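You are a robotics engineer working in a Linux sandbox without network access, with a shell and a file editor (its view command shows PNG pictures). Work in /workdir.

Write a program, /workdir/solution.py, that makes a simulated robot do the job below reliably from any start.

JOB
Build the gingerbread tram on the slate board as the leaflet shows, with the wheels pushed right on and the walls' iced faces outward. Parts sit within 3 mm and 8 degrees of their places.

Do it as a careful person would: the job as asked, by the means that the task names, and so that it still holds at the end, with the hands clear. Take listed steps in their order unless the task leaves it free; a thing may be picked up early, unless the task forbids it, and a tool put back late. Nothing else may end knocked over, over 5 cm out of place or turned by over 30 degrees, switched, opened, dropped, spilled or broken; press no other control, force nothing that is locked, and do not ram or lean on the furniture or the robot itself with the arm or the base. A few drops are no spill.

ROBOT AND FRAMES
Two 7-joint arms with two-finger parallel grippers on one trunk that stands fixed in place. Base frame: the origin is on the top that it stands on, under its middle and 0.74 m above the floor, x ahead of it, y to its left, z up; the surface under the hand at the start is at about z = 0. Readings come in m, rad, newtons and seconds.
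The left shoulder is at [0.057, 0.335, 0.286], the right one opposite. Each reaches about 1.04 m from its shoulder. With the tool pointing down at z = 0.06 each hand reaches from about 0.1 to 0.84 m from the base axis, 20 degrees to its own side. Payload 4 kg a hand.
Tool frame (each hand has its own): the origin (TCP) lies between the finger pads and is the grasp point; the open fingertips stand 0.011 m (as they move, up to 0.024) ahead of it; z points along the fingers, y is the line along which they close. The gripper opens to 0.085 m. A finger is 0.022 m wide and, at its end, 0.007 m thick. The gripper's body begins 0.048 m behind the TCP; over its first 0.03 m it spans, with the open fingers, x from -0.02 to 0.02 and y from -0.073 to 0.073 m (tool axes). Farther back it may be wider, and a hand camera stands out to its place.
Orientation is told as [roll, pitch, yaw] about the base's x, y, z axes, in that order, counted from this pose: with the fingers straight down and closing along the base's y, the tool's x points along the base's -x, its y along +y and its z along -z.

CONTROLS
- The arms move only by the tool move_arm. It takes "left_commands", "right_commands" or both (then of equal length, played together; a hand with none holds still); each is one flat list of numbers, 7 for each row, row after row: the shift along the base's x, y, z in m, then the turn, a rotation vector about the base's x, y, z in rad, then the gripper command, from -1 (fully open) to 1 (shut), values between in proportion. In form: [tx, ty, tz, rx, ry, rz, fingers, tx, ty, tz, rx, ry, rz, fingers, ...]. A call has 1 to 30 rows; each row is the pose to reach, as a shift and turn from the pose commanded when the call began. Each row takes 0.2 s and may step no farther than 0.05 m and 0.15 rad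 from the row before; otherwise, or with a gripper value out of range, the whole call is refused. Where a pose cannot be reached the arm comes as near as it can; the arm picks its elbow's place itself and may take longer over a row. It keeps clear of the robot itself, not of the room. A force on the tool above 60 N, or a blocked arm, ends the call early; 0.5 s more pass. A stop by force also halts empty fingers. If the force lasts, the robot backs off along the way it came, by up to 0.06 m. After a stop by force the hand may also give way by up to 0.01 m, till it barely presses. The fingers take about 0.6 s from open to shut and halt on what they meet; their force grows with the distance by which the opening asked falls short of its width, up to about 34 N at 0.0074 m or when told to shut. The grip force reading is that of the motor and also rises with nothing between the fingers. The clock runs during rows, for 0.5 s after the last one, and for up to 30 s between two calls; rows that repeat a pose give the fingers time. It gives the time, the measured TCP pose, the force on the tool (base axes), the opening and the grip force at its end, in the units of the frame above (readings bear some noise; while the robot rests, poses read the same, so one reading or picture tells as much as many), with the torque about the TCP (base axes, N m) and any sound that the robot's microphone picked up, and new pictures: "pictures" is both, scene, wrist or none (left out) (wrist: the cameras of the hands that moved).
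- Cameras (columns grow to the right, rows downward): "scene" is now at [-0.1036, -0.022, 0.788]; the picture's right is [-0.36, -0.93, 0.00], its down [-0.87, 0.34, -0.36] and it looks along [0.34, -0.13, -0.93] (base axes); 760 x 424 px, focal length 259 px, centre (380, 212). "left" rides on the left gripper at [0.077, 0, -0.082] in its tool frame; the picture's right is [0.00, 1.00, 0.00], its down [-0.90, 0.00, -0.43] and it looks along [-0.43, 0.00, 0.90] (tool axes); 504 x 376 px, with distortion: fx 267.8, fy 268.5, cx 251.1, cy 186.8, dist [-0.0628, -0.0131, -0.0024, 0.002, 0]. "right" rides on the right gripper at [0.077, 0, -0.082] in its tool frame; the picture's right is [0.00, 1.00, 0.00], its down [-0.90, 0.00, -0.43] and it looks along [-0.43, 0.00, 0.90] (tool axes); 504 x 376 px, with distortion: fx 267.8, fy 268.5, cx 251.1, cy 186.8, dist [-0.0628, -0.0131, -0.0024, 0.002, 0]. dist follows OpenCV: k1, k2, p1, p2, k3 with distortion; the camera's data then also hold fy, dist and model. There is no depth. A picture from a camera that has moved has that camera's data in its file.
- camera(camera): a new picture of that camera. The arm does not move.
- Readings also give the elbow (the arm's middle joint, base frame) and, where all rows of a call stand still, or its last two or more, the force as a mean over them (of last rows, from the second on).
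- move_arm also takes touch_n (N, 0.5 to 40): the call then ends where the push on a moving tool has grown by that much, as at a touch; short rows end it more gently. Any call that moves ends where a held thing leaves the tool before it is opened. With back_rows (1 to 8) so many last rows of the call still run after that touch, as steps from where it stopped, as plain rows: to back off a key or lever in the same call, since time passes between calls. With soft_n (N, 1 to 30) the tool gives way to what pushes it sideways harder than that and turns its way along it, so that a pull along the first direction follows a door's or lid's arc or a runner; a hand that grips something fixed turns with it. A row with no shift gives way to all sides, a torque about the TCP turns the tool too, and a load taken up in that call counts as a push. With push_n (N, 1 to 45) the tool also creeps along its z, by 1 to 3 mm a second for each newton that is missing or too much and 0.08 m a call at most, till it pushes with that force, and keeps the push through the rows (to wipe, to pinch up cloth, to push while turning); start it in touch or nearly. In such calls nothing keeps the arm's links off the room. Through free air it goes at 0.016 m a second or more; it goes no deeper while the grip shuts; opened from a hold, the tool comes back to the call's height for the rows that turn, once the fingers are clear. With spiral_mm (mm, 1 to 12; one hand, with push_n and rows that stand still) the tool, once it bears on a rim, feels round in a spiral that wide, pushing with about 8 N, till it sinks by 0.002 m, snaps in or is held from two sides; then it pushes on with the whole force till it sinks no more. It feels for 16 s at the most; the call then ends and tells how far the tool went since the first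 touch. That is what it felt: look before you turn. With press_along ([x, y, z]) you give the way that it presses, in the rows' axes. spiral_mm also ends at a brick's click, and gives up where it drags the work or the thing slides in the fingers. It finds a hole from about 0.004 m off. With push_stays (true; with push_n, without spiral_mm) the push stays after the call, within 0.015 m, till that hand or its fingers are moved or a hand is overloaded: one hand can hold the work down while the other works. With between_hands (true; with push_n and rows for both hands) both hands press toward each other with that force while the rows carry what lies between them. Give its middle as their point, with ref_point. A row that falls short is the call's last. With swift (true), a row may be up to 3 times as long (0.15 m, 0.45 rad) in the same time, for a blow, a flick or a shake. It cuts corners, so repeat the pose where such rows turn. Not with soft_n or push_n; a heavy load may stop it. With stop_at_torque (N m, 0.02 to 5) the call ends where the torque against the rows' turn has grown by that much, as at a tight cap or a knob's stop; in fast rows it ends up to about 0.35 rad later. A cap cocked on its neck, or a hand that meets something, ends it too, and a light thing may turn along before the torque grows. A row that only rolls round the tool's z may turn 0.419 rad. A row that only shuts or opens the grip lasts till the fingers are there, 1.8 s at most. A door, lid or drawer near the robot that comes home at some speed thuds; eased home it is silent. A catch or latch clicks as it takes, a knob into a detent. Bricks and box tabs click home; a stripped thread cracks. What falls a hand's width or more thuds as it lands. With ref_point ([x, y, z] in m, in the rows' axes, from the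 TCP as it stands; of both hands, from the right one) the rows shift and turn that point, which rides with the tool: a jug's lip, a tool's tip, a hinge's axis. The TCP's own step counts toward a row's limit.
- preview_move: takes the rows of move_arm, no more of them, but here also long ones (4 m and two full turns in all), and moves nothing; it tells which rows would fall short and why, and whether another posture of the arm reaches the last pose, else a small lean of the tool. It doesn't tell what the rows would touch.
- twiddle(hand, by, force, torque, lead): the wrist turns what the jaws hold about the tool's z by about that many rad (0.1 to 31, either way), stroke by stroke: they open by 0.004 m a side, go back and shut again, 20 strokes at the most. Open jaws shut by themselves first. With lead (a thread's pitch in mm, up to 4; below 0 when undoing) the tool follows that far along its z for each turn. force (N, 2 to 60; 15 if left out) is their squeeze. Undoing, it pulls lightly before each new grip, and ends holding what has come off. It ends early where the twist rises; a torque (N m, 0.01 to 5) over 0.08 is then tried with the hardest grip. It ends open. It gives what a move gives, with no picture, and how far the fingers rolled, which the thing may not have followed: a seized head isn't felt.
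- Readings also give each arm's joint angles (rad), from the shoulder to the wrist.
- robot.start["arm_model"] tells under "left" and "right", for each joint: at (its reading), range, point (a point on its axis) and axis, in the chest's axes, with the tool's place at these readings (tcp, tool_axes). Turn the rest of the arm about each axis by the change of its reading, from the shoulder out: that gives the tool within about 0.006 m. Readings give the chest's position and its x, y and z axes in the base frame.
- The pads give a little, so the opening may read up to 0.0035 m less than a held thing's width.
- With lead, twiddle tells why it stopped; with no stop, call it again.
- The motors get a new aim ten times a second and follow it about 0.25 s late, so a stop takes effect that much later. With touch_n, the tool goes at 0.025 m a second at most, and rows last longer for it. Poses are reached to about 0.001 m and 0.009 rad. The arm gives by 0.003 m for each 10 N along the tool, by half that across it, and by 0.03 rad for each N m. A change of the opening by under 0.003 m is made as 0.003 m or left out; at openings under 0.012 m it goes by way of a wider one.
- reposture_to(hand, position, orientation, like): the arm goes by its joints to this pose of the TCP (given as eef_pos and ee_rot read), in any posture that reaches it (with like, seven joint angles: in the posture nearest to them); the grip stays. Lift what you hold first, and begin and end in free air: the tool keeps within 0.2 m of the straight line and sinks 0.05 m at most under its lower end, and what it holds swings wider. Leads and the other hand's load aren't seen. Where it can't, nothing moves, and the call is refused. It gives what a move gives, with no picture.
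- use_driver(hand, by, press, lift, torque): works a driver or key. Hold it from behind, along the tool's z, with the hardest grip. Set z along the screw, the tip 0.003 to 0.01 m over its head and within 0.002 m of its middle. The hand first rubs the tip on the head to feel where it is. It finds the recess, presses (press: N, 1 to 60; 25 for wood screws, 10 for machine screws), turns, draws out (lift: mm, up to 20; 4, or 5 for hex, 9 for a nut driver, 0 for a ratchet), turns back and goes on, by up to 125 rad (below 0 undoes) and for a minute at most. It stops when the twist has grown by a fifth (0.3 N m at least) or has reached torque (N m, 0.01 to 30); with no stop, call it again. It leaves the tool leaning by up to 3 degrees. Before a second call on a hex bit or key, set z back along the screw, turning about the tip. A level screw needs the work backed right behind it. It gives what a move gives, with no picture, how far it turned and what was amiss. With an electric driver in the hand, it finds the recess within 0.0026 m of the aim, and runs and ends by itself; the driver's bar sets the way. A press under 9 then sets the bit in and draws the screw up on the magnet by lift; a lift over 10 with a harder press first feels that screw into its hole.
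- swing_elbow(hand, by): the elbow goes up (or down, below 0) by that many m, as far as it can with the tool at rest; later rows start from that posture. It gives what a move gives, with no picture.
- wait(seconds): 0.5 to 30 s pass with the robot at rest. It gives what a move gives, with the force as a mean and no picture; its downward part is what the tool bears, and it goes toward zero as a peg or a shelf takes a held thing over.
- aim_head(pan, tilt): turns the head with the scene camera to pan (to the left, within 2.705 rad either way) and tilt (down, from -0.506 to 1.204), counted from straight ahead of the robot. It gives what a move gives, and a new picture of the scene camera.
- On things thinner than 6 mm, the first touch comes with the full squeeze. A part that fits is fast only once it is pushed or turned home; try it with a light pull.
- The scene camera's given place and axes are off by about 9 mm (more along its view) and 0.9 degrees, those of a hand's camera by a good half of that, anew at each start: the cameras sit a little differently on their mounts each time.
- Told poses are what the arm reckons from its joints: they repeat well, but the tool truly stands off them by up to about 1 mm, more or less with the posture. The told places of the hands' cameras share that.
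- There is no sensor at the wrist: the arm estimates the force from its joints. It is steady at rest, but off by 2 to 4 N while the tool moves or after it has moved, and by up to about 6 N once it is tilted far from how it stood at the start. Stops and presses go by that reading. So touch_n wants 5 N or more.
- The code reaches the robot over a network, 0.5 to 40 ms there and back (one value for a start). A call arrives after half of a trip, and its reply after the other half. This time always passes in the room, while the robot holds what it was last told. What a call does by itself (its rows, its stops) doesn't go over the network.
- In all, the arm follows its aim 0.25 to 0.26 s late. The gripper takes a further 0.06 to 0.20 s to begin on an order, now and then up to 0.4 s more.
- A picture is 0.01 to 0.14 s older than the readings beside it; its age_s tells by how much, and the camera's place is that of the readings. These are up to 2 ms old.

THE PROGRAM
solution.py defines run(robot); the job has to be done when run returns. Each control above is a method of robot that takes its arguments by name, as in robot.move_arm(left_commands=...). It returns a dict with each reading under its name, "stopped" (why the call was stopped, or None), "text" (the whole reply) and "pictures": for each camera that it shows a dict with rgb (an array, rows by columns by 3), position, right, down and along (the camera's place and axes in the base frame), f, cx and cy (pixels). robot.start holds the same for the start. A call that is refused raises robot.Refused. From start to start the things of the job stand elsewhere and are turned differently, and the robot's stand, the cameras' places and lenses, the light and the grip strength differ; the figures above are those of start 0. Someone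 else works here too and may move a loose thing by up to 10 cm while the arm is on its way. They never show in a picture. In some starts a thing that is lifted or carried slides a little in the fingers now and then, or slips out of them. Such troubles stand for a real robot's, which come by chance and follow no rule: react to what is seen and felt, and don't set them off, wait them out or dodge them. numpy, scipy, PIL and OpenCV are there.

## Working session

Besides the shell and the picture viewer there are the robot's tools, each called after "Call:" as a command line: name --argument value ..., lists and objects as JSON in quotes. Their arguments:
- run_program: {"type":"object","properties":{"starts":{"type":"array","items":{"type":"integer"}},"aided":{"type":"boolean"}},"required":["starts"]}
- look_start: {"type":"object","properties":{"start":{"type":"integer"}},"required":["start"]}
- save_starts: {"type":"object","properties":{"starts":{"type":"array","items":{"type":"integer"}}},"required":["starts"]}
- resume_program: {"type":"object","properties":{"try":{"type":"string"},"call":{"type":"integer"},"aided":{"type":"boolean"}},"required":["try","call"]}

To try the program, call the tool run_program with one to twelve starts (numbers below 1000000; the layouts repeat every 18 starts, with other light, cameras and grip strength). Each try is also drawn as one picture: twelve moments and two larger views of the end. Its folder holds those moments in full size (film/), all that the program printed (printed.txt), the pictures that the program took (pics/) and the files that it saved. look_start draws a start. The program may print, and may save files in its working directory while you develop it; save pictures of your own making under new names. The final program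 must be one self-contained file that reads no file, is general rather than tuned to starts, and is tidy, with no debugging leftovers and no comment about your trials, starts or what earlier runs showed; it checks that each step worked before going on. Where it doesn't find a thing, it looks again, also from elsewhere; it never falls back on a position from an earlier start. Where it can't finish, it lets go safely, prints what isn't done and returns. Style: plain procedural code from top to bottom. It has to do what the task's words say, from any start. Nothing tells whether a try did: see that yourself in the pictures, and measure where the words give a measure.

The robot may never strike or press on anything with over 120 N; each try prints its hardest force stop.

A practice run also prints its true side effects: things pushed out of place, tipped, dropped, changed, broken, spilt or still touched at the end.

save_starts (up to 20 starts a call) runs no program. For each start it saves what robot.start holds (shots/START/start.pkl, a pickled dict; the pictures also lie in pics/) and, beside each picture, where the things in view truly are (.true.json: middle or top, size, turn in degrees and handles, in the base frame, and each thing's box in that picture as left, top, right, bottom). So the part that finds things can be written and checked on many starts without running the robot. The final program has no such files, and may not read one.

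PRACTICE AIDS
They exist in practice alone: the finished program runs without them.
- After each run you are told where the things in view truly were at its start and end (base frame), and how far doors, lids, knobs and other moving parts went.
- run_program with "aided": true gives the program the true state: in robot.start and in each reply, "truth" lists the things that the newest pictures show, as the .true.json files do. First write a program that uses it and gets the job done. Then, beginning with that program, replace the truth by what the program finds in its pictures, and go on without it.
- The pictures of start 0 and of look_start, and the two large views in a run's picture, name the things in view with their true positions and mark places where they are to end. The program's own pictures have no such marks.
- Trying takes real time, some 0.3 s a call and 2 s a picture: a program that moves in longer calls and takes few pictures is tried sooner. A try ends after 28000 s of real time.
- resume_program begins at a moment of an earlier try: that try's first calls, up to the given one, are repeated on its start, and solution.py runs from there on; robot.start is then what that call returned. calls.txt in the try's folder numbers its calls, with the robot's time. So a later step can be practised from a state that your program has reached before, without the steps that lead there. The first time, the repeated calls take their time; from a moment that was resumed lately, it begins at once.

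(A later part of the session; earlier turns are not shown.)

```bash
cd /workdir && cat src/a_geom.py src/b_parts.py
```

```text
import itertools

import cv2
import numpy as np
from scipy.optimize import least_squares
from scipy.spatial.transform import Rotation

MM = 0.001


# ---------------------------------------------------------------- frames

def frame(x=0.0, y=0.0, z=0.0, yaw=0.0, pitch=0.0, roll=0.0):
    pose = np.eye(4)
    pose[:3, :3] = Rotation.from_euler('xyz', [roll, pitch, yaw]).as_matrix()
    pose[:3, 3] = x, y, z
    return pose


def nudge(six):
    """The frame of a shift (three numbers) and a rotation vector (three more)."""
    pose = np.eye(4)
    pose[:3, :3] = cv2.Rodrigues(np.array(six[3:], float))[0]
    pose[:3, 3] = six[:3]
    return pose


def as_six(pose):
    return np.r_[pose[:3, 3], Rotation.from_matrix(pose[:3, :3]).as_rotvec()]


def inv(pose):
    return np.linalg.inv(pose)


def place(pose, points):
    return np.asarray(points) @ pose[:3, :3].T + pose[:3, 3]


def yaw_of(pose):
    return np.arctan2(pose[1, 0], pose[0, 0])


def wrap(angle, period=2 * np.pi):
    return (angle + period / 2) % period - period / 2


def norm(vectors):
    return np.linalg.norm(vectors, axis=-1)


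# ---------------------------------------------------------------- solid models

COLOURS = {
    'table': (180, 180, 180), 'ginger': (162, 97, 52), 'wood': (183, 145, 97), 'red': (185, 50, 45),
    'chocolate': (80, 52, 38), 'icing': (225, 223, 216), 'slate': (64, 66, 70), 'yellow': (235, 175, 48),
    'blue': (118, 138, 168), 'hollow': (60, 48, 40), 'red hollow': (58, 8, 7), 'finger': (60, 60, 60)}
PAINTS = list(COLOURS)
PALETTE = np.array(list(COLOURS.values()), float)
PLANE_AXES = {'x': [1, 2, 0], 'y': [0, 2, 1], 'z': [0, 1, 2]}


def rectangle(length, width, u=0.0, v=0.0, radius=0.0):
    if not radius:
        return [(u + a * length / 2, v + b * width / 2) for a, b in ((1, 1), (-1, 1), (-1, -1), (1, -1))]
    return [(cu + radius * np.cos(t), cv + radius * np.sin(t))
            for k, (cu, cv) in enumerate(rectangle(length - 2 * radius, width - 2 * radius, u, v))
            for t in np.linspace(k, k + 1, 5) * np.pi / 2]


def circle(diameter, u=0.0, v=0.0, sides=24):
    turns = np.arange(sides) * 2 * np.pi / sides
    return np.c_[u + diameter / 2 * np.cos(turns), v + diameter / 2 * np.sin(turns)]


def mirrored(half):
    return list(half) + [(-u, v) for u, v in reversed(half)]


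def prism(paint, outline, axis, low, high, blunt=0.0):
    """An outline (mm) in the plane of the two other axes, drawn out along one axis; blunt is the edges' radius."""
    start = np.array(outline, float) * MM
    if np.sum(start[:, 0] * np.roll(start[:, 1], -1) - start[:, 1] * np.roll(start[:, 0], -1)) < 0:
        start = start[::-1]
    side = np.roll(start, -1, 0) - start
    low, high = sorted((low * MM, high * MM))
    return {'paint': PAINTS.index(paint), 'axes': PLANE_AXES[axis], 'start': start, 'side': side, 'blunt': blunt * MM,
            'out': np.c_[side[:, 1], -side[:, 0]] / norm(side)[:, None],
            'low': np.r_[start.min(0), low], 'high': np.r_[start.max(0), high]}


def model(*prisms, spacing=1.3 * MM):
    """A solid, with points along its edges: place, direction and the normals of the two faces that meet there."""
    edges, blunt = [], []
    for p in prisms:
        low, high = p['low'][2], p['high'][2]
        back = np.argsort(p['axes'])
        for k, (start, side, out) in enumerate(zip(p['start'], p['side'], p['out'])):
            lines = [([*start, low], [*side, 0], [0, 0, -1]), ([*start, high], [*side, 0], [0, 0, 1]),
                     ([*start, low], [0, 0, high - low], [*p['out'][k - 1], 0])]
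            for begin, span, second in lines[:3 if high - low > 2 * MM else 2]:
                count = max(1, int(norm(span) / spacing))
                edges += [np.array([np.add(begin, np.multiply(span, (i + 0.5) / count)), span / norm(span),
                                    [*out, 0], second])[:, back] for i in range(count)]
                blunt += [p['blunt']] * count
    edges = np.array(edges)
    return {'prisms': prisms, 'edges': edges, 'blunt': np.array(blunt),
            'low': edges[:, 0].min(0), 'high': edges[:, 0].max(0)}


def seen_points(solid, chosen, eye):
    """Where the chosen edge points appear to be from the eye, as the edges are rounded."""
    point, along, first, second = solid['edges'][chosen].transpose(1, 0, 2)
    rim = np.sum(first * (eye - point), 1) * np.sum(second * (eye - point), 1) < 0
    outward = np.where(rim[:, None], np.cross(along, eye - point), first + second)
    outward *= (np.sign(np.sum(outward * (first + second), 1)) / norm(outward))[:, None]
    corner = (first + second) / (1 + np.sum(first * second, 1, keepdims=True))
    return point + solid['blunt'][chosen, None] * (outward - corner)


def crosses_box(eye, rays, low, high):
    a, b = (low - eye) / rays, (high - eye) / rays
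    return np.maximum(np.minimum(a, b).max(1), 0) <= np.maximum(a, b).min(1) + 1e-6


def hit_prism(p, eye, rays):
    """Depth and face normal where rays meet a prism, all in the prism's own axes."""
    depth, normal = np.full(len(rays), np.inf), np.zeros((len(rays), 3))
    front = np.sum((eye[:2] - p['start']) * p['out'], 1) > 0
    if front.any():
        start, side, out = p['start'][front], p['side'][front], p['out'][front]
        t = np.sum((start - eye[:2]) * out, 1) / np.minimum(rays[:, :2] @ out.T, -1e-9)
        along = (np.sum((eye[:2] - start) * side, 1) + t * (rays[:, :2] @ side.T)) / np.sum(side ** 2, 1)
        height = eye[2] + t * rays[:, 2:]
        t[(along < 0) | (along > 1) | (height < p['low'][2]) | (height > p['high'][2])] = np.inf
        depth, normal[:, :2] = t.min(1), out[t.argmin(1)]
    cap = np.clip(eye[2], p['low'][2], p['high'][2])
    t = (cap - eye[2]) / rays[:, 2]
    u, v = (eye[k] + t[:, None] * rays[:, k:k + 1] - p['start'][:, k] for k in (0, 1))
    crossed = ((v < 0) != (v < p['side'][:, 1])) & ((v * p['side'][:, 0] > u * p['side'][:, 1]) == (p['side'][:, 1] > 0))
    inside = (crossed.sum(1) % 2 == 1) & (t > 0)
    depth[inside], normal[inside] = t[inside], (0, 0, np.sign(eye[2] - cap))
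    return depth, normal


def cast(bodies, eye, rays):
    """Depth, paint and shade of what rays meet first among the bodies, each a (model, pose)."""
    depth, paint, shade = np.full(len(rays), np.inf), np.zeros(len(rays), int), np.ones(len(rays))
    for solid, pose in bodies:
        own_eye, own_rays = place(inv(pose), eye), rays @ pose[:3, :3] + 1e-12
        near = np.flatnonzero(crosses_box(own_eye, own_rays, solid['low'], solid['high']))
        for p in solid['prisms'] if len(near) else ():
            axes = p['axes']
            some = near[crosses_box(own_eye[axes], own_rays[near][:, axes], p['low'], p['high'])]
            if len(some):
                t, normal = hit_prism(p, own_eye[axes], own_rays[some][:, axes])
                first = t < depth[some]
                some = some[first]
                depth[some], paint[some] = t[first], p['paint']
                shade[some] = 0.65 + 0.35 * (normal[first] @ pose[2, axes]).clip(0, 1)
    return depth, paint, shade


# ---------------------------------------------------------------- pictures

def project(view, points, camera=None):
    local = place(inv(view['camera'] if camera is None else camera), points)
    x, y = (local[..., k] / np.maximum(local[..., 2], 0.005) for k in (0, 1))
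    k1, k2, p1, p2 = view['dist'][:4]
    r2 = np.minimum(x * x + y * y, 2.0)
    radial = 1 + k1 * r2 + k2 * r2 * r2
    x, y = x * radial + 2 * p1 * x * y + p2 * (r2 + 2 * x * x), y * radial + p1 * (r2 + 2 * y * y) + 2 * p2 * x * y
    lens = view['lens']
    return np.stack([x * lens[0, 0] + lens[0, 2], y * lens[1, 1] + lens[1, 2]], -1)


def rays_through(view, pixels):
    flat = cv2.undistortPoints(np.array(pixels, float).reshape(-1, 1, 2), view['lens'], view['dist'])[:, 0]
    return np.c_[flat, np.ones(len(flat))] @ view['camera'][:3, :3].T


def within(view, pixels, margin=0):
    rows, columns = view['rgb'].shape[:2]
    return np.all((pixels >= margin) & (pixels <= (columns - 1 - margin, rows - 1 - margin)), -1)


def sample(image, pixels):
    pixels = pixels.astype(np.float32)
    return cv2.remap(image, pixels[..., 0], pixels[..., 1], cv2.INTER_CUBIC, borderMode=cv2.BORDER_REPLICATE)


def tones(rgb):
    """Brightness and two hue figures, scaled so that one is a usual stray within a paint."""
    r, g, b = np.moveaxis(np.log(np.maximum(rgb, 0) + 14), -1, 0)
    return np.stack([(r + g + b) / 3 / 0.45, (r - g) / 0.13, (g - b) / 0.2], -1)


def white_balanced(rgb):
    """The picture scaled so that the bright, nearly grey table top has its nominal colour."""
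    rgb = rgb.astype(np.float32)
    some = rgb[::4, ::4].reshape(-1, 3) + 1
    grey = some[(some.max(1) < 1.45 * some.min(1)) & (some[:, 1] < 1.07 * some[:, 0])]
    grey = grey[grey.sum(1) >= 0.6 * np.percentile(grey.sum(1), 95)] if len(grey) else some
    unclipped = grey[grey.max(1) < 250]
    hue = np.median((unclipped / unclipped.mean(1, keepdims=True)) if len(unclipped) else np.ones((1, 3)), 0)
    return (rgb * PALETTE[0] / (hue * np.median(grey))).astype(np.float32)


def match_edges(view, solid, pose, others, reach):
    """Finds the solid's visible edges in the picture, within reach (px) of where the pose puts them."""
    eye = view['camera'][:3, 3]
    edges = solid['edges']
    sight = place(inv(pose), eye) - edges[:, 0]
    facing = np.einsum('nkj,nj->nk', edges[:, 2:], sight) > 0
    rim = facing[:, 0] != facing[:, 1]
    crease = facing.all(1) & (np.abs((edges[:, 2] - edges[:, 3]) @ pose[2, :3]) > 0.7)
    points = place(pose, edges[:, 0])
    pixels = project(view, points)
    step = project(view, points + MM * edges[:, 1] @ pose[:3, :3].T) - pixels
    density = np.minimum(norm(step) * 1.3 / 2.5, 1) * (rim | crease) * within(view, pixels, 4)
    keep = np.flatnonzero(np.diff(np.floor(np.cumsum(np.r_[0, density]))) > 0)
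    found = {'chosen': keep[:0], 'points': np.zeros((0, 3)), 'normal': np.zeros((0, 2)), 'offset': np.zeros(0),
             'weight': np.zeros(0), 'expected': 0}
    if not len(keep):
        return found
    points, pixels = points[keep], pixels[keep]
    normal = step[keep, ::-1] * (1, -1) / norm(step[keep])[:, None]
    beside = [rays_through(view, pixels + k * normal) for k in (-2.4, -0.6, 0.6, 2.4)]
    depth, paint, shade = (a.reshape(5, -1) for a in cast([(solid, pose), *others], eye, np.vstack([points - eye, *beside])))
    colour = PALETTE[paint] * shade[..., None]
    usable = (((1 - depth[0]) * norm(points - eye) < 0.6 * MM) & (paint[1:] < PAINTS.index('finger')).all(0)
              & (paint[1] == paint[2]) & (paint[3] == paint[4]) & (norm(colour[3] - colour[2]) > 35)
              & (crease[keep] | (paint[2] != paint[3])))
    if not usable.any():
        return found
    same_paint = (paint[2] == paint[3])[usable]
    keep, normal, before, after = keep[usable], normal[usable], colour[2, usable], colour[3, usable]
    points = seen_points(solid, keep, place(inv(pose), eye))
    pixels = project(view, place(pose, points))

    shifts = np.arange(-reach - 2.5, reach + 2.6, 0.5)
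    line = pixels[:, None] + shifts[:, None] * normal[:, None]
    profile = sum(sample(view['rgb'], line + k * normal[:, None, ::-1] * (1, -1)) for k in (-1, 0, 1)) / 3
    change = (profile[:, 3:-1] - profile[:, 1:-3] + profile[:, 4:] - profile[:, :-4]) / 3
    slope = np.einsum('nsc,nc->ns', change, (after - before) / norm(after - before)[:, None])
    seen = tones(profile)
    unlike = [np.sum((seen[:, part] - tones(side)[:, None]) ** 2, -1)
              for part, side in ((slice(1, -9), before), (slice(9, -1), after))]
    middle, left, right = slope[:, 3:-3], slope[:, 2:-4], slope[:, 4:-2]
    peak = (middle >= left) & (middle > right) & (middle > 4)
    score = peak * np.sqrt(np.abs(middle)) * np.exp(-0.5 * (shifts[5:-5] / (reach + 1)) ** 2)
    likeness = 1 / (1 + unlike[0] / 5) / (1 + unlike[1] / 5)
    best = np.arange(len(score)), (score * likeness).argmax(1)
    good = peak[best] & (likeness[best] > 0.06)
    exact = shifts[5:-5][best[1]] + 0.25 * (left - right)[best] / np.minimum((left + right - 2 * middle)[best], -1e-6)
    weight = np.minimum(middle[best] / 18, 1) * np.minimum(likeness[best] / 0.25, 1) * np.where(same_paint, 0.5, 1)
    return {'chosen': keep[good], 'points': points[good], 'normal': normal[good], 'weight': weight[good],
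            'offset': (np.sum(pixels * normal, 1) + exact)[good], 'expected': len(keep)}


def misfit(view, found, pose, camera=None):
    """How far (px) the pose puts each matched edge point off its edge in the picture."""
    return np.sum(project(view, place(pose, found['points']), camera) * found['normal'], 1) - found['offset']


def solve(errors, weight, start, spread, tolerance):
    """Robust least squares on errors(x) in px, with x drawn toward zero by its spread. Gives x and its covariance."""
    x = start.copy()
    for _ in range(2):
        now = errors(x)
        slopes = np.array([(errors(x + 1e-6 * e) - now) / 1e-6 for e in np.eye(len(x))]).T * spread
        step = np.zeros(len(x))
        for k in range(8):
            trust = (weight / 0.6 / (1 + ((now + slopes @ step) / (tolerance * (1 + 2 * 0.6 ** k))) ** 2)) ** 2
            normal = slopes.T @ (slopes * trust[:, None]) + np.eye(len(x))
            step = -np.linalg.solve(normal, slopes.T @ (trust * now) + x / spread)
        x = x + step * spread
    return x, np.linalg.inv(normal) * np.outer(spread, spread)


# ---------------------------------------------------------------- the kit (mm)

def band(width, low, high, u=0.0):
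    return rectangle(width, high - low, u, (low + high) / 2)


def at(x=0.0, y=0.0, z=0.0, yaw=0.0, pitch=0.0, roll=0.0):
    """A frame given in mm and degrees."""
    return frame(x * MM, y * MM, z * MM, *np.radians([yaw, pitch, roll]))


BOTH = (1, -1)
BOARD = model(
    prism('slate', rectangle(230.2, 130.1), 'z', 0, 14.7, 3),
    prism('ginger', rectangle(110, 28.2), 'z', 13, 46, 0.8),
    *[prism('icing', rectangle(216.6, 3.4, 0, s * 20), 'z', 14.7, 15) for s in BOTH],
    *[prism('icing', circle(6, s * 32, 31.4), 'y', -28.7, 28.7, 0.6) for s in BOTH],
    *[prism('icing', circle(6, s * 32), 'z', 46, 58.5, 0.6) for s in BOTH])
WHEEL = model(
    prism('chocolate', circle(28), 'y', -5.3, 5.3, 1),
    *[prism('icing', circle(21), 'y', s * 5.3, s * 5.6) for s in BOTH],
    *[prism('chocolate', circle(16.3), 'y', s * 5.3, s * 5.62) for s in BOTH])
FLOOR = model(
    prism('ginger', rectangle(176, 54, radius=8), 'z', 0, 10),
    prism('red', rectangle(40, 24, radius=3), 'z', 10, 24, 3),
    *[prism('hollow', circle(6.5, s * 32), 'z', z, z + 0.02) for s in BOTH for z in (-0.02, 10)],
    *[prism('hollow', rectangle(6.4, 24.5, s * 70), 'z', z, z + 0.02) for s in BOTH for z in (-0.02, 10)])
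END_WALL = model(
    prism('ginger', mirrored([(12, -14), (12, 0), (37, 0), (37, 60), (26.5, 60), (26.5, 29.5), (19.5, 29.5),
                              (19.5, 60), (12, 60), (12, 76)]), 'y', -3, 3, 0.3),
    prism('icing', band(35.3, 29.6, 57.3), 'y', 3, 3.05),
    prism('blue', band(28.2, 33.2, 53.6), 'y', 3, 3.07),
    prism('yellow', band(35.3, 2.5, 29.6), 'y', 3, 3.05))
SIDE_WALL = model(
    prism('ginger', mirrored([(66.5, 0), (66.5, 30.5), (73.5, 30.5), (73.5, 0), (84, 0), (84, 60)]), 'y', -3, 3, 0.3),
    prism('icing', band(129, 29.5, 57.3), 'y', 3, 3.05),
    *[prism('blue', band(16, 33.4, 53.4, k * 20.65), 'y', 3, 3.07) for k in np.arange(6) - 2.5],
    prism('yellow', band(129, 2.5, 29.5), 'y', 3, 3.05))
ROOF = model(
    prism('ginger', rectangle(176, 56, radius=8), 'z', 0, 6),
    prism('icing', rectangle(96.3, 30.3, radius=8), 'z', 6, 20),
    prism('hollow', rectangle(16.5, 6.5), 'z', 20, 20.02),
    *[prism('icing', rectangle(116, 7, 0, s * 21.5), 'z', 6, 6.3) for s in BOTH],
    *[prism('hollow', rectangle(7.2, 25, s * 70), 'z', z, z + 0.02) for s in BOTH for z in (-0.02, 6)])
FIGURE_TWO = [(-8.6, 11), (-8.1, 13), (-6.5, 14.2), (-4.7, 14.6), (-2.6, 14.1), (-1.2, 12.8), (-0.8, 11.1), (-1.4, 9.2),
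              (-5.4, 5.1), (-0.7, 5.1), (-0.7, 3.2), (-8.8, 3.2), (-7.9, 5.8), (-3.4, 10), (-3.2, 11.8), (-4.7, 12.7),
              (-6, 12.1), (-6.3, 10.8)]
ROUTE_NUMBER = [('icing', FIGURE_TWO, 7.55), ('icing', circle(7.2, 4.2, 11.2, 14), 7.55), ('icing', circle(7.7, 4.2, 6.35, 14), 7.55),
                ('red', circle(2.85, 4.2, 11.4, 8), 7.57), ('red', circle(3.35, 4.2, 6.3, 8), 7.57)]
SIGN = model(
    prism('red', rectangle(34, 15, radius=2.3), 'z', 0, 18, 0.2),
    prism('red hollow', rectangle(24.6, 6.6), 'z', -0.02, 0),
    *[prism(paint, np.multiply(outline, (-s, 1)), 'y', s * 7.5, s * top) for s in BOTH for paint, outline, top in ROUTE_NUMBER])
PANTOGRAPH = model(
    prism('chocolate', mirrored([(8, -13), (8, 0), (10.5, 0), (25, 19), (9, 38)]), 'y', -2.9, 2.9),
    *[prism('icing', [(14.8, 19), (0, 31.4), (-14.8, 19), (0, 6.6)], 'y', s * 2.9, s * 3.1) for s in BOTH])
LEAFLET = model(prism('table', [(0, 0), (153, 265), (193, 0)], 'y', -210, 210), spacing=0.05)
LEAFLET_PRINT = model(
    prism('slate', band(121, 11, 79, -101), 'x', -0.2, 0),
    prism('icing', band(48, 32, 59, -101), 'x', -0.4, 0),
    *[prism('ginger', band(21, 30, 61, s * 35 - 101), 'x', -0.3, 0) for s in BOTH],
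    prism('slate', [(147, 39), (81, 13), (55, 36), (120, 62)], 'x', -0.2, 0),
    prism('slate', [(195, 221), (132, 194), (106, 216), (169, 241)], 'x', -0.2, 0))


def holder(length, width, height, slot=0.0, places=()):
    return model(prism('wood', rectangle(length, width), 'z', 0, height),
                 *[prism('hollow', rectangle(slot, 6.6, x, y), 'z', height, height + 0.02) for x, y in places])


# Things that stand on the table, each with the parts that it holds at first.
STANDING = {
    'board': (BOARD, {}), 'floor': (FLOOR, {}), 'roof': (ROOF, {}),
    'side wall holder': (holder(190, 84, 20, 169, [(0, 26), (0, -26)]),
                         {'side wall 1': (SIDE_WALL, at(0, 26, 6)), 'side wall 2': (SIDE_WALL, at(0, -26, 6))}),
    'end wall holder': (holder(200, 44, 22, 24.6, [(60, 0), (-60, 0)]),
                        {'end wall 1': (END_WALL, at(60, 0, 22)), 'end wall 2': (END_WALL, at(-60, 0, 22))}),
    'wheel holder': (holder(130, 84, 12), {f'wheel {k + 1}': (WHEEL, at(x, y, 19.5))
                                           for k, (x, y) in enumerate(rectangle(70, 50))}),
    'pantograph holder': (holder(56, 44, 20, 16.6, [(0, 0)]), {'pantograph': (PANTOGRAPH, at(0, 0, 20))}),
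    'sign 1': (SIGN, {}), 'sign 2': (SIGN, {}), 'leaflet': (LEAFLET, {'print': (LEAFLET_PRINT, at(pitch=30))})}

# The head's post and the two arms' feet, with the room that the robot leaves around them.
ROBOT_POSTS = model(prism('finger', circle(90), 'z', 0, 700),
                    *[prism('finger', circle(140, 60, s * 330), 'z', 0, 700) for s in BOTH], spacing=1)
WRIST = model(prism('finger', circle(104), 'z', -320, -70), prism('finger', rectangle(70, 56, 72), 'z', -118, -60), spacing=1)
DOWN = np.diag([-1.0, 1.0, -1.0, 1.0])


def fingertip_lead(width):
    """How far the fingertips stand ahead of the TCP at this opening."""
    return 0.024 - 0.013 * (min(max(width, 0), 0.085) / 0.085) ** 2.3


def gripper(width):
    """The fingers and their links in the tool frame, for what they hide from the hand's camera."""
    gap, tip = width / 2 / MM, fingertip_lead(width) / MM
    pad = [(gap - 0.6, tip + 0.8), (gap + 7.2, tip + 0.8), (gap + 14.5, tip - 8), (gap + 15, tip - 39), (gap - 0.6, tip - 39)]
    links = [(gap - 0.6, tip - 36), (gap + 18, tip - 30), (gap + 36, tip - 37), (78, -70), (0, -70), (0, -50)]
    return model(*[prism('finger', [(s * y, z) for y, z in outline], 'x', -half, half)
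                   for s in BOTH for outline, half in ((pad, 11.8), (links, 16))], spacing=1)
```

```bash
cd /workdir && cat src/c_see.py
```

```text
# ---------------------------------------------------------------- finding things in a picture

INDEPENDENT_POINTS = 100
TABLE = ((-0.1, -0.65), (0.75, 0.65))
# How bright a paint may appear, and how unusual that is.
SHADES = ((1.1, 0), (0.8, 0), (0.58, 0), (0.42, 0.7), (0.3, 1.5), (0.2, 3))


def make_view(picture, mount):
    u, _, v = np.linalg.svd(np.c_[picture['right'], picture['down'], picture['along']])
    told = np.eye(4)
    told[:3, :3], told[:3, 3] = u @ v, picture['position']
    lens = np.array([[picture['f'], 0, picture['cx']], [0, picture.get('fy', picture['f']), picture['cy']], [0, 0, 1]])
    return {'rgb': white_balanced(picture['rgb']), 'told': told, 'camera': told @ mount, 'lens': lens,
            'dist': np.array(picture.get('dist', np.zeros(5)), float), 'hidden': []}


def paint_shares(view):
    """For each pixel, how likely it shows each paint."""
    if 'shares' not in view:
        seen = tones(view['rgb'])
        odds = np.stack([np.exp(-0.35 * np.sum((seen - tone) ** 2, -1)) + 1e-9
                         for tone in tones(PALETTE[:PAINTS.index('hollow')] * 0.85).astype(np.float32)], -1)
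        odds[..., 0] += odds[..., PAINTS.index('icing')]
        odds[..., PAINTS.index('icing')] = 0
        view['shares'] = odds / (odds.sum(-1, keepdims=True) + 0.003)
    return view['shares']


def level_grid(centre, half, step):
    ticks = np.arange(-half, half + 1) * step
    return np.stack([*np.meshgrid(centre[0] + ticks, centre[1] + ticks), np.full((len(ticks),) * 2, centre[2])], -1)


def moved(bodies, pose):
    return [(solid, pose @ own) for solid, own in bodies]


def corners(bodies):
    return np.vstack([place(pose, np.stack(np.meshgrid(*zip(solid['low'], solid['high'])), -1).reshape(-1, 3))
                      for solid, pose in bodies])


def search(view, bodies, centre, radius, yaws):
    """Slides and turns a coloured drawing of the bodies over the table around centre. Gives (score, pose) by rank."""
    bodies = [(solid, own) for solid, own in bodies if any(p['paint'] for p in solid['prisms'])]
    eye, box = view['camera'][:3, 3], corners(bodies)
    height = np.ptp(box[:, 2])
    middle = np.array([centre[0], centre[1], box[:, 2].max() - height / 2])
    size = norm(box[:, :2]).max() + height / 2 * min(norm(middle[:2] - eye[:2]) / (eye[2] - middle[2]), 2)
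    step = max(size / 26, 1.5 * MM)
    half, slack = int(size / step) + 4, int(radius / step) + 1
    window = level_grid(middle, half + slack, step)
    pixels = project(view, window)
    known_depth, known_paint, _ = (a.reshape(window.shape[:2]) for a in cast(view['hidden'], eye, window.reshape(-1, 3) - eye))
    blind = ~within(view, pixels) | (known_depth < 1) | (known_paint == bodies[0][0]['prisms'][0]['paint'])
    shares = paint_shares(view)[tuple(np.where(blind[..., None], 0, pixels + 0.5).astype(int).T[::-1])].transpose(1, 0, 2)
    shares[blind] = 0.35
    rays = level_grid(middle, half, step).reshape(-1, 3) - eye
    results = []
    for yaw in yaws:
        depth, paint, _ = (a.reshape(2 * half + 1, -1) for a in cast(moved(bodies, frame(*middle[:2], 0, yaw)), eye, rays))
        inside = np.isfinite(depth)
        paint[paint == PAINTS.index('icing')] = 0
        masks = {k: (inside & (paint == k)).astype(np.float32) for k in set(paint[inside]) if k < PAINTS.index('hollow')}
        main = max(masks, key=lambda k: masks[k].sum() * (k > 0))
        if shares[..., main][~blind].sum() < 0.15 * masks[main].sum():
            return []
        around = cv2.dilate(inside.astype(np.float32), np.ones((7, 7))) - inside
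        terms = [(shares[..., k], mask) for k, mask in masks.items()]
        terms.append((np.where(blind, 0.35, 0.5 + 0.5 * shares[..., 0] - 0.5 * shares[..., main]), around))
        score = np.exp(sum(np.log(0.05 + cv2.matchTemplate(np.ascontiguousarray(share, np.float32), mask / mask.sum(), cv2.TM_CCORR))
                           * mask.sum() ** 0.3 for share, mask in terms) / sum(mask.sum() ** 0.3 for _, mask in terms))
        peaks = np.argwhere(score == cv2.dilate(score, np.ones((9, 9))))
        for row, column in sorted(peaks, key=lambda p: -score[tuple(p)])[:3]:
            results.append((score[row, column], frame(*window[row + half, column + half, :2], 0, yaw)))
    return sorted(results, key=lambda result: -result[0])


def search_table(view, bodies, yaws):
    """The same over the whole table; one result for each spot."""
    results = [result for x in np.arange(0.08, 0.6, 0.16) for y in np.arange(-0.48, 0.5, 0.16)
               for result in search(view, bodies, (x, y), 0.085, yaws)]
    spots = []
    for score, pose in sorted(results, key=lambda result: -result[0]):
        if len(spots) < 3 and all(norm(pose[:2, 3] - known[:2, 3]) > 0.04 for _, known in spots):
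            spots.append((score, pose))
    return spots


def paint_costs(rgb):
    """For each colour and each paint, how badly the two agree, be it in the light or in a shadow."""
    seen = tones(rgb)[..., None, :]
    return np.min([np.sum(((seen - tones(PALETTE * shade)) * (1.8, 1, 1)) ** 2, -1) + rarity for shade, rarity in SHADES], 0)


def unexplained(view, solid, known):
    """At half size, where one of the solid's paints accounts for the picture and the known bodies don't."""
    costs = paint_costs(cv2.blur(view['rgb'], (2, 2))[1::2, 1::2])
    eye = view['camera'][:3, 3]
    rays = rays_through(view, 2 * np.stack(np.meshgrid(*map(np.arange, costs.shape[1::-1])), -1) + 0.5)
    depth, paint, _ = cast(known + view['hidden'], eye, rays)
    ground = eye[:2] + rays[:, :2] * (eye[2] / np.maximum(-rays[:, 2:], 1e-6))
    paint[np.isinf(depth) & (ground != ground.clip(*TABLE)).any(1)] = PAINTS.index('finger')
    paint[np.isfinite(depth) & (cast([body for body in known if body[0] is LEAFLET], eye, rays)[0] < depth + 0.01)] = PAINTS.index('finger')
    costs[..., PAINTS.index('finger')] = 0
    near = cv2.dilate(np.uint8(paint.reshape(costs.shape[:2])[..., None] == np.arange(len(PAINTS))), np.ones((3, 3)))
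    own = costs[..., [p['paint'] for p in solid['prisms'] if p['paint'] < PAINTS.index('hollow')]].min(-1)
    return np.float32(np.clip((np.minimum(np.where(near, costs, 9).min(-1), 9) - own - 1) / 4, 0, 1))


def strays(views, solid, centre, known):
    """The likeliest points around centre where two pictures show something of the solid's colours that isn't known."""
    maps, step = [unexplained(view, solid, known) for view in views], 2.5 * MM
    size = norm(solid['high'] - solid['low'])
    grids = np.array([level_grid((*centre[:2], z), 100, step) for z in np.arange(0.003, 0.17, 0.006)])
    agreement = []
    for grid in grids:
        pixels = [project(view, grid) for view in views]
        seen = np.sort([sample(image, (p - 0.5) / 2) * within(view, p) for view, image, p in zip(views, maps, pixels)], 0)
        agreement.append(cv2.GaussianBlur(np.float32(seen[:-1].sum(0)), None, size / 6 / step))
    agreement = np.array(agreement) / (1 + (norm(grids[..., :2] - centre[:2]) / 0.25) ** 2)
    points = []
    while len(points) < 2 and agreement.max() > 0.02:
        points.append(grids[np.unravel_index(agreement.argmax(), agreement.shape)])
        NOTE('stray', points[-1] / MM, float(agreement.max()))
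        agreement[norm(grids[..., :2] - points[-1][:2]) < size] = 0
    return points


def refine(views, bodies, guess, spread, others=(), reaches=(6, 3, 2)):
    """Fits the pose of a rigid group of bodies to the edges in the views.

    spread says how far the pose may be from the guess: three shifts and three turns, in its own axes.
    Gives the pose, the share of the expected edge points that agree with it, and their number."""
    x, spread = np.zeros(6), np.array(spread, float)
    for reach in reaches:
        posed = moved(bodies, guess @ nudge(x))
        matches = [(view, own, match_edges(view, *posed[k], [*posed[:k], *posed[k + 1:], *others, *view['hidden']], reach))
                   for view in views for k, (_, own) in enumerate(bodies)]

        def errors(six):
            pose = guess @ nudge(six)
            return np.concatenate([misfit(view, found, pose @ own) for view, own, found in matches])

        weight = np.concatenate([found['weight'] for _, _, found in matches])
        weight = weight / max(len(weight) / INDEPENDENT_POINTS, 1) ** 0.5
        x, covariance = solve(errors, weight, x, spread, max(reach / 3, 0.6))
    agreeing = int(np.sum(np.abs(errors(x)) < 1.0))
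    expected = sum(found['expected'] for _, _, found in matches)
    return {'pose': guess @ nudge(x), 'share': agreeing / max(expected, 1), 'count': agreeing,
            'doubt': np.sqrt(np.diag(covariance))}


def favour(views, bodies, instead, others):
    """The share of the telling pixels whose colour speaks for the bodies rather than for what may be there instead."""
    votes = []
    for view in views:
        outline = project(view, corners(bodies))
        pixels = np.stack(np.meshgrid(*np.linspace(outline.min(0), outline.max(0), 50).T), -1).reshape(-1, 2)
        pixels = pixels[within(view, pixels)]
        if len(pixels):
            rays, seen = rays_through(view, pixels), tones(sample(view['rgb'], pixels[None])[0])
            drawings = [cast([*some, *others, *view['hidden']], view['camera'][:3, 3], rays) for some in (bodies, instead)]
            first, second = (tones(PALETTE[paint] * shade[:, None]) for _, paint, shade in drawings)
            votes += list((norm(seen - first) < norm(seen - second))[norm(first - second) > 1.5])
    return np.mean(votes) if len(votes) > 20 else 0.5
```

```bash
cd /workdir && cat src/d_move.py src/e_world.py
```

```text
# ---------------------------------------------------------------- the arms

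HANDS = ('left', 'right')
SIDE = {'left': 1, 'right': -1}
UP = np.array([0.0, 0.0, 1.0])
TRAVEL_HEIGHT = 0.27
FULLY_OPEN = 0.085
NOW = {}
AIM = {}
OPENING = {hand: FULLY_OPEN for hand in HANDS}
MOUNT = {camera: np.eye(4) for camera in (*HANDS, 'scene')}


class Trouble(Exception):
    """A step has not worked."""


def call(control, **arguments):
    try:
        NOW.update(getattr(NOW['robot'], control)(**arguments))
    except NOW['robot'].Refused as refusal:
        raise Trouble(str(refusal))
    return NOW.get('stopped')


def other(hand):
    return HANDS[hand == 'left']


def tool(hand):
    roll, pitch, yaw = NOW[hand + '_ee_rot']
    return frame(*NOW[hand + '_eef_pos'], yaw, pitch, roll) @ DOWN


def shifted(pose, shift):
    return frame(*shift) @ pose


def way_between(start, goal):
    """Shift and rotation vector from one pose to another, in the base's axes."""
    return np.r_[goal[:3, 3] - start[:3, 3], Rotation.from_matrix(goal[:3, :3] @ start[:3, :3].T).as_rotvec()]


def arm_at(hand, joints):
    """The places of the joints and the pose of the tool at these joint angles."""
    arm = NOW['arm_model'][hand]
    pose, points = frame(*NOW['chest position']), []
    for angle, rest, point, axis in zip(joints, arm['at'], arm['point'], arm['axis']):
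        turn = nudge([0, 0, 0, *np.multiply(axis, angle - rest)])
        turn[:3, 3] = point - turn[:3, :3] @ point
        points.append(place(pose, point))
        pose = pose @ turn
    end = frame(*arm['tcp'])
    end[:3, :3] = np.transpose(arm['tool_axes'])
    return np.array(points), pose @ end


def posture(hand, goal):
    """Joint angles for a tool pose, elbow up and away from the joints' ends, and how awkward they are (over 1: no use)."""
    arm = NOW['arm_model'][hand]
    limits = np.transpose(arm['range']) + np.outer(BOTH, [0.2, 0.1, 0.2, 0.07, 0.2, 0.1, 0.25])
    x, y = goal[:2, 3] - 0.3 * goal[:2, 2] - arm['point'][0][:2]
    bearing = SIDE[hand] * np.arctan2(y, x)
    seed = [-bearing, 0.6, 0, 1.6, 0, 0.9, wrap(np.pi + bearing - SIDE[hand] * yaw_of(goal @ DOWN))]

    def faults(joints):
        return np.r_[way_between(arm_at(hand, joints)[1], goal) * ([400] * 3 + [150] * 3), 0.4 * joints[[2, 4]]]

    best = least_squares(faults, np.clip(seed, limits[0] + 0.01, limits[1] - 0.01), bounds=limits, max_nfev=25, ftol=1e-3)
    points = arm_at(hand, best.x)[0]
    links = np.vstack([np.linspace(points[3], points[5], 12), np.linspace(points[5], goal[:3, 3] - 0.08 * goal[:3, 2], 8)])
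    return best.x, norm(best.fun) + max(0, 0.13 - norm(links[:, :2] + np.outer(links[:, 2], [0.08, 0])).min()) * 40


def rows_through(hand, goals, step):
    """Rows from the commanded pose straight through the goals, with one more to come to rest."""
    ways = [np.zeros(6)]
    for goal in goals:
        way = way_between(AIM[hand], goal)
        count = max(norm((way - ways[-1])[:3]) / step, norm((way - ways[-1])[3:]) / 0.13)
        ways += list(np.linspace(ways[-1], way, int(min(count, 28 // len(goals) - 1)) + 2)[1:])
    fingers = 1 - 2 * OPENING[hand] / FULLY_OPEN
    return {hand + '_commands': [float(value) for way in ways[1:] + ways[-1:] for value in (*way, fingers)]}


def move(hand, *goals, step=0.04, **options):
    """Moves the tool and keeps track of the commanded pose. Gives the reason for a stop, if any."""
    start, line = AIM[hand], (goals[-1] - AIM[hand])[:3, 3]
    stopped = call('move_arm', **rows_through(hand, goals, step), **options)
    AIM[hand] = goals[-1]
    if stopped and 'touch_n' in options:
        AIM[hand] = shifted(goals[-1], line * ((tool(hand) - start)[:3, 3] @ line / (line @ line) - 1))
    if 'push_n' in options or norm((tool(hand) - AIM[hand])[:3, 3]) > (3 * MM if stopped else 15 * MM):
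        AIM[hand] = tool(hand)
    return stopped


def go(hand, *goals, **options):
    """A move through free air that has to arrive."""
    for _ in range(2):
        stopped = move(hand, *goals, **options)
        left = way_between(tool(hand), goals[-1])
        if stopped:
            raise Trouble(stopped)
        if norm(left[:3]) < 2 * MM and norm(left[3:]) < 0.025:
            return
        NOTE('short', left / MM)
        AIM[hand], goals = tool(hand), goals[-1:]
    raise Trouble('a pose was not reached')


def set_fingers(hand, opening):
    OPENING[hand] = np.clip(opening, 0, FULLY_OPEN)
    move(hand, AIM[hand])
    return NOW[hand + '_grip_width']


def holding(hand):
    """Whether something keeps the fingers wider than they were asked to be."""
    return NOW[hand + '_grip_width'] > OPENING[hand] + 1 * MM


def raised(pose, height):
    return shifted(pose, UP * max(height - pose[2, 3], 0))


def above(pose, height):
    return shifted(pose, UP * height)


def behind(pose, distance, aside=0.0):
    """The tool pose drawn back along the fingers, and moved along the line on which they close."""
    return pose @ frame(y=aside, z=-distance)


def tilt(pose):
    return np.arccos(np.clip(-pose[2, 2], -1, 1))


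def reposture(hand, goal):
    high = raised(goal, TRAVEL_HEIGHT)
    stopped = call('reposture_to', hand=hand, position=high[:3, 3].tolist(), like=posture(hand, goal)[0].tolist(),
                   orientation=Rotation.from_matrix((high @ DOWN)[:3, :3]).as_euler('xyz').tolist())
    AIM[hand] = tool(hand) if stopped else high
    if stopped:
        raise Trouble(stopped)


def swing(hand, goal):
    """Goes up, and by the joints over to above the goal; if need be, by way of a pose in front of the shoulder."""
    if tool(hand)[2, 3] < TRAVEL_HEIGHT - 0.02:
        move(hand, raised(AIM[hand], TRAVEL_HEIGHT))
    try:
        reposture(hand, goal)
    except Trouble:
        NOTE('detour')
        reposture(hand, frame(0.4, SIDE[hand] * 0.2, 0.36, -SIDE[hand] * 0.5) @ DOWN)
        reposture(hand, goal)


def park(hand):
    spot = frame(0.25, SIDE[hand] * 0.6, 0.36, -SIDE[hand] * 1.2) @ DOWN
    if norm(tool(hand)[:3, 3] - spot[:3, 3]) > 0.03:
        swing(hand, spot)


def travel(hand, goal, *later):
    """Takes the hand to the goal, in a posture from which it can go on to the later poses."""
    park(other(hand))
    swing(hand, goal)
    call('preview_move', **rows_through(hand, (goal, *later), 0.1))
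    if 'fall short' in NOW['text']:
        raise Trouble(NOW['text'])
    if goal[2, 3] < TRAVEL_HEIGHT:
        go(hand, goal)


# ---------------------------------------------------------------- where things are

NOWHERE = frame(9.0)
HALF_TURN = at(yaw=180)
TABLE_QUARTERS = [(0.4, 0.2), (0.4, -0.2), (0.15, 0.15), (0.15, -0.15)]
SOLID, POSE, CARRIER = {}, {}, {}
for stand, (stand_solid, contents) in STANDING.items():
    SOLID.update({stand: stand_solid, **{name: solid for name, (solid, _) in contents.items()}})
    POSE.update({stand: NOWHERE, **{name: NOWHERE @ own for name, (_, own) in contents.items()}})
    CARRIER.update({name: stand for name in contents})

# How far a fit may stray from its guess: three shifts, then three turns.
ROUGHLY = [15 * MM, 15 * MM, 3 * MM, 0.008, 0.008, 0.15]
ON_TABLE = [3 * MM, 3 * MM, 1.5 * MM, 0.004, 0.004, 0.03]
SLIGHTLY = [0.6 * MM] * 3 + [0.003, 0.003, 0.004]
SHOVED = [4 * MM, 4 * MM, 0.4 * MM, 0.002, 0.002, 0.03]
SEATED = [1 * MM, 1 * MM, 0.5 * MM, 0.02, 0.02, 0.02]
TUMBLED = [10 * MM] * 3 + [0.2] * 3


def lost(name):
    return POSE[name][0, 3] > NOWHERE[0, 3] / 2


def load_of(carrier):
    return [name for name in CARRIER if CARRIER[name] == carrier]


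def group(name):
    """The thing that stands on the table with this one in it, followed by all that it carries."""
    root = CARRIER.get(name, name)
    return [root] + load_of(root)


def as_rigid(names):
    return [(SOLID[name], inv(POSE[names[0]]) @ POSE[name]) for name in names]


def all_but(names):
    return [(SOLID[name], POSE[name]) for name in POSE if name not in names and CARRIER.get(name) not in HANDS]


def put(names, pose):
    """Notes that the first of these things is at this pose, and the others with it."""
    change = pose @ inv(POSE[names[0]])
    POSE.update({name: change @ POSE[name] for name in names})


def clearance(pose, opening, bodies, load=()):
    """The least gap between the hand and its load, taken as a heap of balls, and the bodies, the robot or the table."""
    gap, tip = opening / 2 / MM, fingertip_lead(opening) / MM
    balls = [(x, s * (gap + r), tip - back, r) for s in BOTH for back, r in ((4, 4), (12, 6), (22, 7), (32, 7))
             for x in (r - 11, 0, 11 - r)]
    balls += [(x, s * (gap + y), tip - 0.5, 0.5) for s in BOTH for x in (-10.5, 10.5) for y in (0.5, 6.5)]
    balls += [(0, s * y, z, r) for s in BOTH for y, z, r in ((gap + 16, tip - 48, 16), (52, -66, 22), (18, -68, 20))]
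    balls += [(0, 0, -115, 48), (0, 0, -175, 48), (80, 0, -88, 25), (55, 0, -100, 22)]
    balls = np.array(balls + [(*corner / MM, 5) for name in load for corner in corners([(SOLID[name], POSE[name])])]) * MM
    centres = place(pose, balls[:, :3])
    gaps = list(centres[:, 2] - balls[:, 3])
    for solid, body_pose in [*bodies, (ROBOT_POSTS, np.eye(4))]:
        own = place(inv(body_pose), centres)
        near = norm(own - own.clip(solid['low'], solid['high'])) < balls[:, 3] + 0.01
        for p, (centre, radius) in itertools.product(solid['prisms'], zip(own[near], balls[near, 3])):
            u, v, w = centre[p['axes']]
            beside = min(cv2.pointPolygonTest(p['start'].astype(np.float32), (u, v), True), 0)
            gaps.append(np.hypot(beside, w - np.clip(w, p['low'][2], p['high'][2])) - radius)
    return min(gaps)


def awkwardness(hand, pose):
    """How hard it is for the hand to come down to this pose (over 1: no use)."""
    return max(posture(hand, p)[1] for p in (pose, raised(pose, TRAVEL_HEIGHT)))


def lookouts(hand, pose, distance, asides):
    """Those of the poses behind and beside this one that the hand can take."""
    poses = [behind(pose, distance, aside) for aside in asides]
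    return [p for p in poses if clearance(p, FULLY_OPEN, all_but([]), load_of(hand)) > 0.003
            and awkwardness(hand, p) < 1] or [behind(pose, distance)]


def look(hand):
    """A picture from the hand's camera, in which the fingers and what they hold are known to be in the way."""
    call('camera', camera=hand)
    view = make_view(NOW['pictures'][hand], MOUNT[hand])
    view['hand'], view['tool'] = hand, tool(hand)
    view['hidden'] = [(SOLID[name], tool(h) @ POSE[name]) for h in HANDS for name in load_of(h)]
    view['hidden'] += [(gripper(NOW[h + '_grip_width']), tool(h)) for h in HANDS] + [(WRIST, tool(other(hand)))]
    return view


def looking_at(point, yaw, height, lean):
    """The upright tool pose whose camera is at this height and sees the point at this angle from straight down."""
    return frame(*point[:2], 0, yaw) @ frame(0.077 - height * np.tan(lean), 0, height - 0.082) @ DOWN


def look_down_at(point, height=0.38):
    """A picture of a point on the table from above, with the hand that gets there most easily."""
    options = []
    for hand, yaw in itertools.product(HANDS, np.radians(np.arange(-135, 181, 45))):
        goal = looking_at(point, yaw, height, 0.3)
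        cost = awkwardness(hand, goal) + 0.1 * abs(yaw) - SIDE[hand] * point[1] + len(load_of(hand))
        options.append((cost + 9 * (clearance(goal, FULLY_OPEN, all_but([]), load_of(hand)) < 0.01), hand, goal))
    _, hand, goal = min(options, key=lambda option: option[0])
    travel(hand, goal)
    return look(hand)


def fit(views, names, spread, reaches=(4, 2, 2), guess=None):
    """Fits the pose of these things as one. The spread counts along level axes."""
    guess = POSE[names[0]] if guess is None else guess
    level = frame(*guess[:3, 3], yaw_of(guess))
    found = refine(views, moved(as_rigid(names), inv(level) @ guess), level, spread, all_but(names), reaches)
    return dict(found, pose=found['pose'] @ inv(level) @ guess)


def merit(found):
    return found['count'] * found['share']


def shows(views, names, pose):
    """Whether the colours in the pictures bear out that these things are at this pose."""
    share = favour(views, moved(as_rigid(names), pose), [], all_but(names))
    NOTE('  shows', names[0], share)
    return share > 0.6


def spot(view, names, last, radius):
    """Finds things that were at the last pose, and may have been shifted and turned since. Gives their fit, or None."""
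    best = fit([view], names, ROUGHLY, (8, 4, 2, 2), last)
    if best['share'] < 0.7 or best['count'] < 15:
        attitude = frame(*-last[:2, 3]) @ last
        rest = dict(view, hidden=view['hidden'] + all_but(names))
        for _, pose in search(rest, moved(as_rigid(names), attitude), last[:2, 3], radius, np.radians(range(-90, 90, 10)))[:4]:
            best = max(best, fit([view], names, ROUGHLY, (10, 6, 3, 2), pose @ attitude), key=merit)
    NOTE('  spot', names[0], as_six(inv(last) @ best['pose']) / MM, best['share'], best['count'])
    return best if best['share'] > 0.5 and best['count'] >= 10 and shows([view], names, best['pose']) else None


def set_right(view, board_as_seen):
    """The view with its camera moved so that it shows the board where the board is known to be."""
    change = POSE['board'] @ inv(board_as_seen)
    return dict(view, camera=change @ view['camera'], hidden=moved(view['hidden'], change))


def look_from_head():
    """A picture of the whole table, set right by the board once that is known."""
    for hand in HANDS:
        park(hand)
    call('aim_head', pan=0.0, tilt=1.08)
    view = make_view(NOW['pictures']['scene'], np.eye(4))
    found = None if lost('board') else spot(view, group('board'), POSE['board'], 0.04)
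    return set_right(view, found['pose']) if found else view


def new_views(points, seen):
    """A new picture of each of these points that a hand can get to."""
    for point in points:
        try:
            seen.append(look_down_at(point))
        except Trouble as trouble:
            print(f'No picture from there: {trouble}')
            continue
        yield seen[-1]


def close_views(points, seen):
    """The two nearest pictures by the hands that show these points; then a new one."""
    clear = [view for view in seen if 'tool' in view and within(view, project(view, points)).all()
             and np.isinf(cast(view['hidden'], view['camera'][:3, 3], points - view['camera'][:3, 3])[0]).all()]
    yield from sorted(clear, key=lambda view: norm(view['camera'][:3, 3] - points.mean(0)))[:2]
    yield from new_views([points.mean(0)], seen)


def overviews(seen):
    """Pictures of the table to search in: the head's, then the hands'. The head's is kept first among the seen ones."""
    if not seen:
        seen.append(look_from_head())
    yield seen[0]
    yield from new_views(TABLE_QUARTERS, seen)


def find(name, seen):
    """Searches the whole table for a thing that stands on it, and makes sure of it with a hand's camera."""
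    names = group(name)
    put(names, NOWHERE)
    two_faced = 'wall' in name or name == 'board' and len(names) > 1
    yaws = np.radians(range(-30, 31, 6) if name == 'leaflet' else range(0, 360 if two_faced else 180, 12))
    for overview in overviews(seen):
        for score, guess in search_table(dict(overview, hidden=overview['hidden'] + all_but(names)), as_rigid(names), yaws):
            NOTE('guess', name, float(score), guess[:2, 3] / MM)
            for view in [overview] if name == 'leaflet' else close_views(corners(moved(as_rigid(names), guess)), seen):
                fits = [spot(view, names, guess @ turn, 0.05) for turn in (np.eye(4), HALF_TURN)[:1 + two_faced]]
                best = max(filter(None, fits), key=merit, default=None)
                if best and best['share'] > 0.65:
                    put(names, best['pose'])
                    return
    raise Trouble(f'the {name} is nowhere to be seen')


def look_twice(point, height):
    """Two pictures of a point from above, taken some way apart."""
    first = look_down_at(point, height)
    hand = first['hand']
    go(hand, lookouts(hand, AIM[hand], 0, np.multiply(height, (0.35, -0.35)))[0])
    return [first, look(hand)]


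def fit_fallen(views, name, point):
    """Tries the part in every attitude around this point, and fits the likeliest ones. Gives the best fit, or None."""
    solid, scene = SOLID[name], dict(views[0], hidden=views[0]['hidden'] + all_but([name]))
    size, guesses = norm(solid['high'] - solid['low']), []
    for pitch in range(-90, 91, 30):
        for roll in np.linspace(0, 360, 1 if abs(pitch) == 90 else 8 if abs(pitch) == 60 else 12, endpoint=False):
            attitude = frame(z=point[2]) @ at(pitch=pitch, roll=roll) @ frame(*-(solid['low'] + solid['high']) / 2)
            attitude = above(attitude, max(-corners([(solid, attitude)])[:, 2].min(), 0))
            best = search(scene, [(solid, attitude)], point, size / 3, np.radians(range(0, 360, 15)))[:2]
            guesses += [(score, pose @ attitude) for score, pose in best]
    fits = [fit(views, [name], TUMBLED, (10, 6, 3), guess) for _, guess in sorted(guesses, key=lambda guess: -guess[0])[:30]]
    fits = [fit(views, [name], TUMBLED, (4, 2, 2), found['pose']) for found in sorted(fits, key=merit)[-8:]]
    best = max(fits, key=merit, default=None)
    NOTE('fallen', name, point / MM, [(round(f['share'], 2), f['count']) for f in sorted(fits, key=merit)[::-1]], best and as_six(best['pose']) / MM)
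    return best if best and best['share'] > 0.5 and best['count'] >= 20 and shows(views, [name], best['pose']) else None


def find_fallen(name, near):
    """Searches for a part that may lie anywhere and anyhow, beginning near this point."""
    for centre in [near, *TABLE_QUARTERS]:
        try:
            for point in strays(look_twice(centre, 0.38), SOLID[name], centre, all_but([name])):
                views = look_twice(point, point[2] + 0.24)
                for closer in strays(views, SOLID[name], point, all_but([name]))[:1]:
                    found = fit_fallen(views, name, closer)
                    if found:
                        POSE[name] = found['pose']
                        SHOW(name + ' fallen', views)
                        return
                SHOW(name + ' nothing', views)
        except Trouble as trouble:
            print(f'No picture from there: {trouble}')
    raise Trouble(f'the {name} is nowhere to be seen')


def calibrate(hand):
    """Learns how the hand's camera sits on its mount from pictures of the board, taken from several sides."""
    views, edges = [], []
    for yaw, height, lean, aside in ((-1.5, 0.36, 0.25, 0), (-0.1, 0.26, 0.4, 0.1), (1.3, 0.26, 0.25, 0), (-2.9, 0.26, 0.4, -0.1)):
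        centred = looking_at(POSE['board'][:3, 3], SIDE[hand] * yaw, height, lean)
        travel(hand, lookouts(hand, centred, 0, (SIDE[hand] * aside, -SIDE[hand] * aside))[0])
        view = look(hand)
        found = spot(view, ['board'], POSE['board'], 0.12)
        if found is None:
            raise Trouble('the board is not where it was seen')
        found = fit([view], ['board'], [5 * MM] * 3 + [0.03] * 3, guess=found['pose'])
        views.append(view)
        edges.append(match_edges(view, BOARD, found['pose'], view['hidden'], 2))
        POSE['board'] = frame(*found['pose'][:2, 3], 0, yaw_of(found['pose']))

    def errors(x):
        return np.concatenate([misfit(view, found, POSE['board'] @ nudge(x[6:]), view['told'] @ nudge(x[:6]))
                               for view, found in zip(views, edges)])

    x, spread = np.zeros(12), np.array([6 * MM] * 3 + [0.012] * 3 + [20 * MM, 20 * MM, 0.02 * MM, 0.001, 0.001, 0.1])
    for tolerance in (20, 1.5):
        x, _ = solve(errors, np.concatenate([found['weight'] for found in edges]), x, spread, tolerance)
    NOTE('calibrate', hand, x / MM, np.median(np.abs(errors(x))), len(errors(x)))
    if np.mean(np.abs(errors(x)) < 1.5) < 0.85:
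        raise Trouble('the pictures of the board disagree')
    MOUNT[hand] = nudge(x[:6])
    POSE['board'] = POSE['board'] @ nudge(x[6:])
    return [dict(view, camera=view['told'] @ MOUNT[hand]) for view in views]


def survey():
    """Sets both hands' cameras right and finds the things on the table."""
    seen, waiting = [], list(HANDS)
    for _ in range(6):
        try:
            if lost('board'):
                find('board', [])
            while waiting:
                seen += calibrate(waiting[0])
                waiting.pop(0)
            seen.insert(0, look_from_head())
            break
        except Trouble as trouble:
            print(f'Looking again: {trouble}')
            POSE['board'] = NOWHERE
    else:
        raise Trouble('the cameras could not be set right')
    for name in list(STANDING)[1:]:
        try:
            find(name, seen)
        except Trouble as trouble:
            print(f'Left for later: {trouble}')
    SHOW('survey', seen)
```

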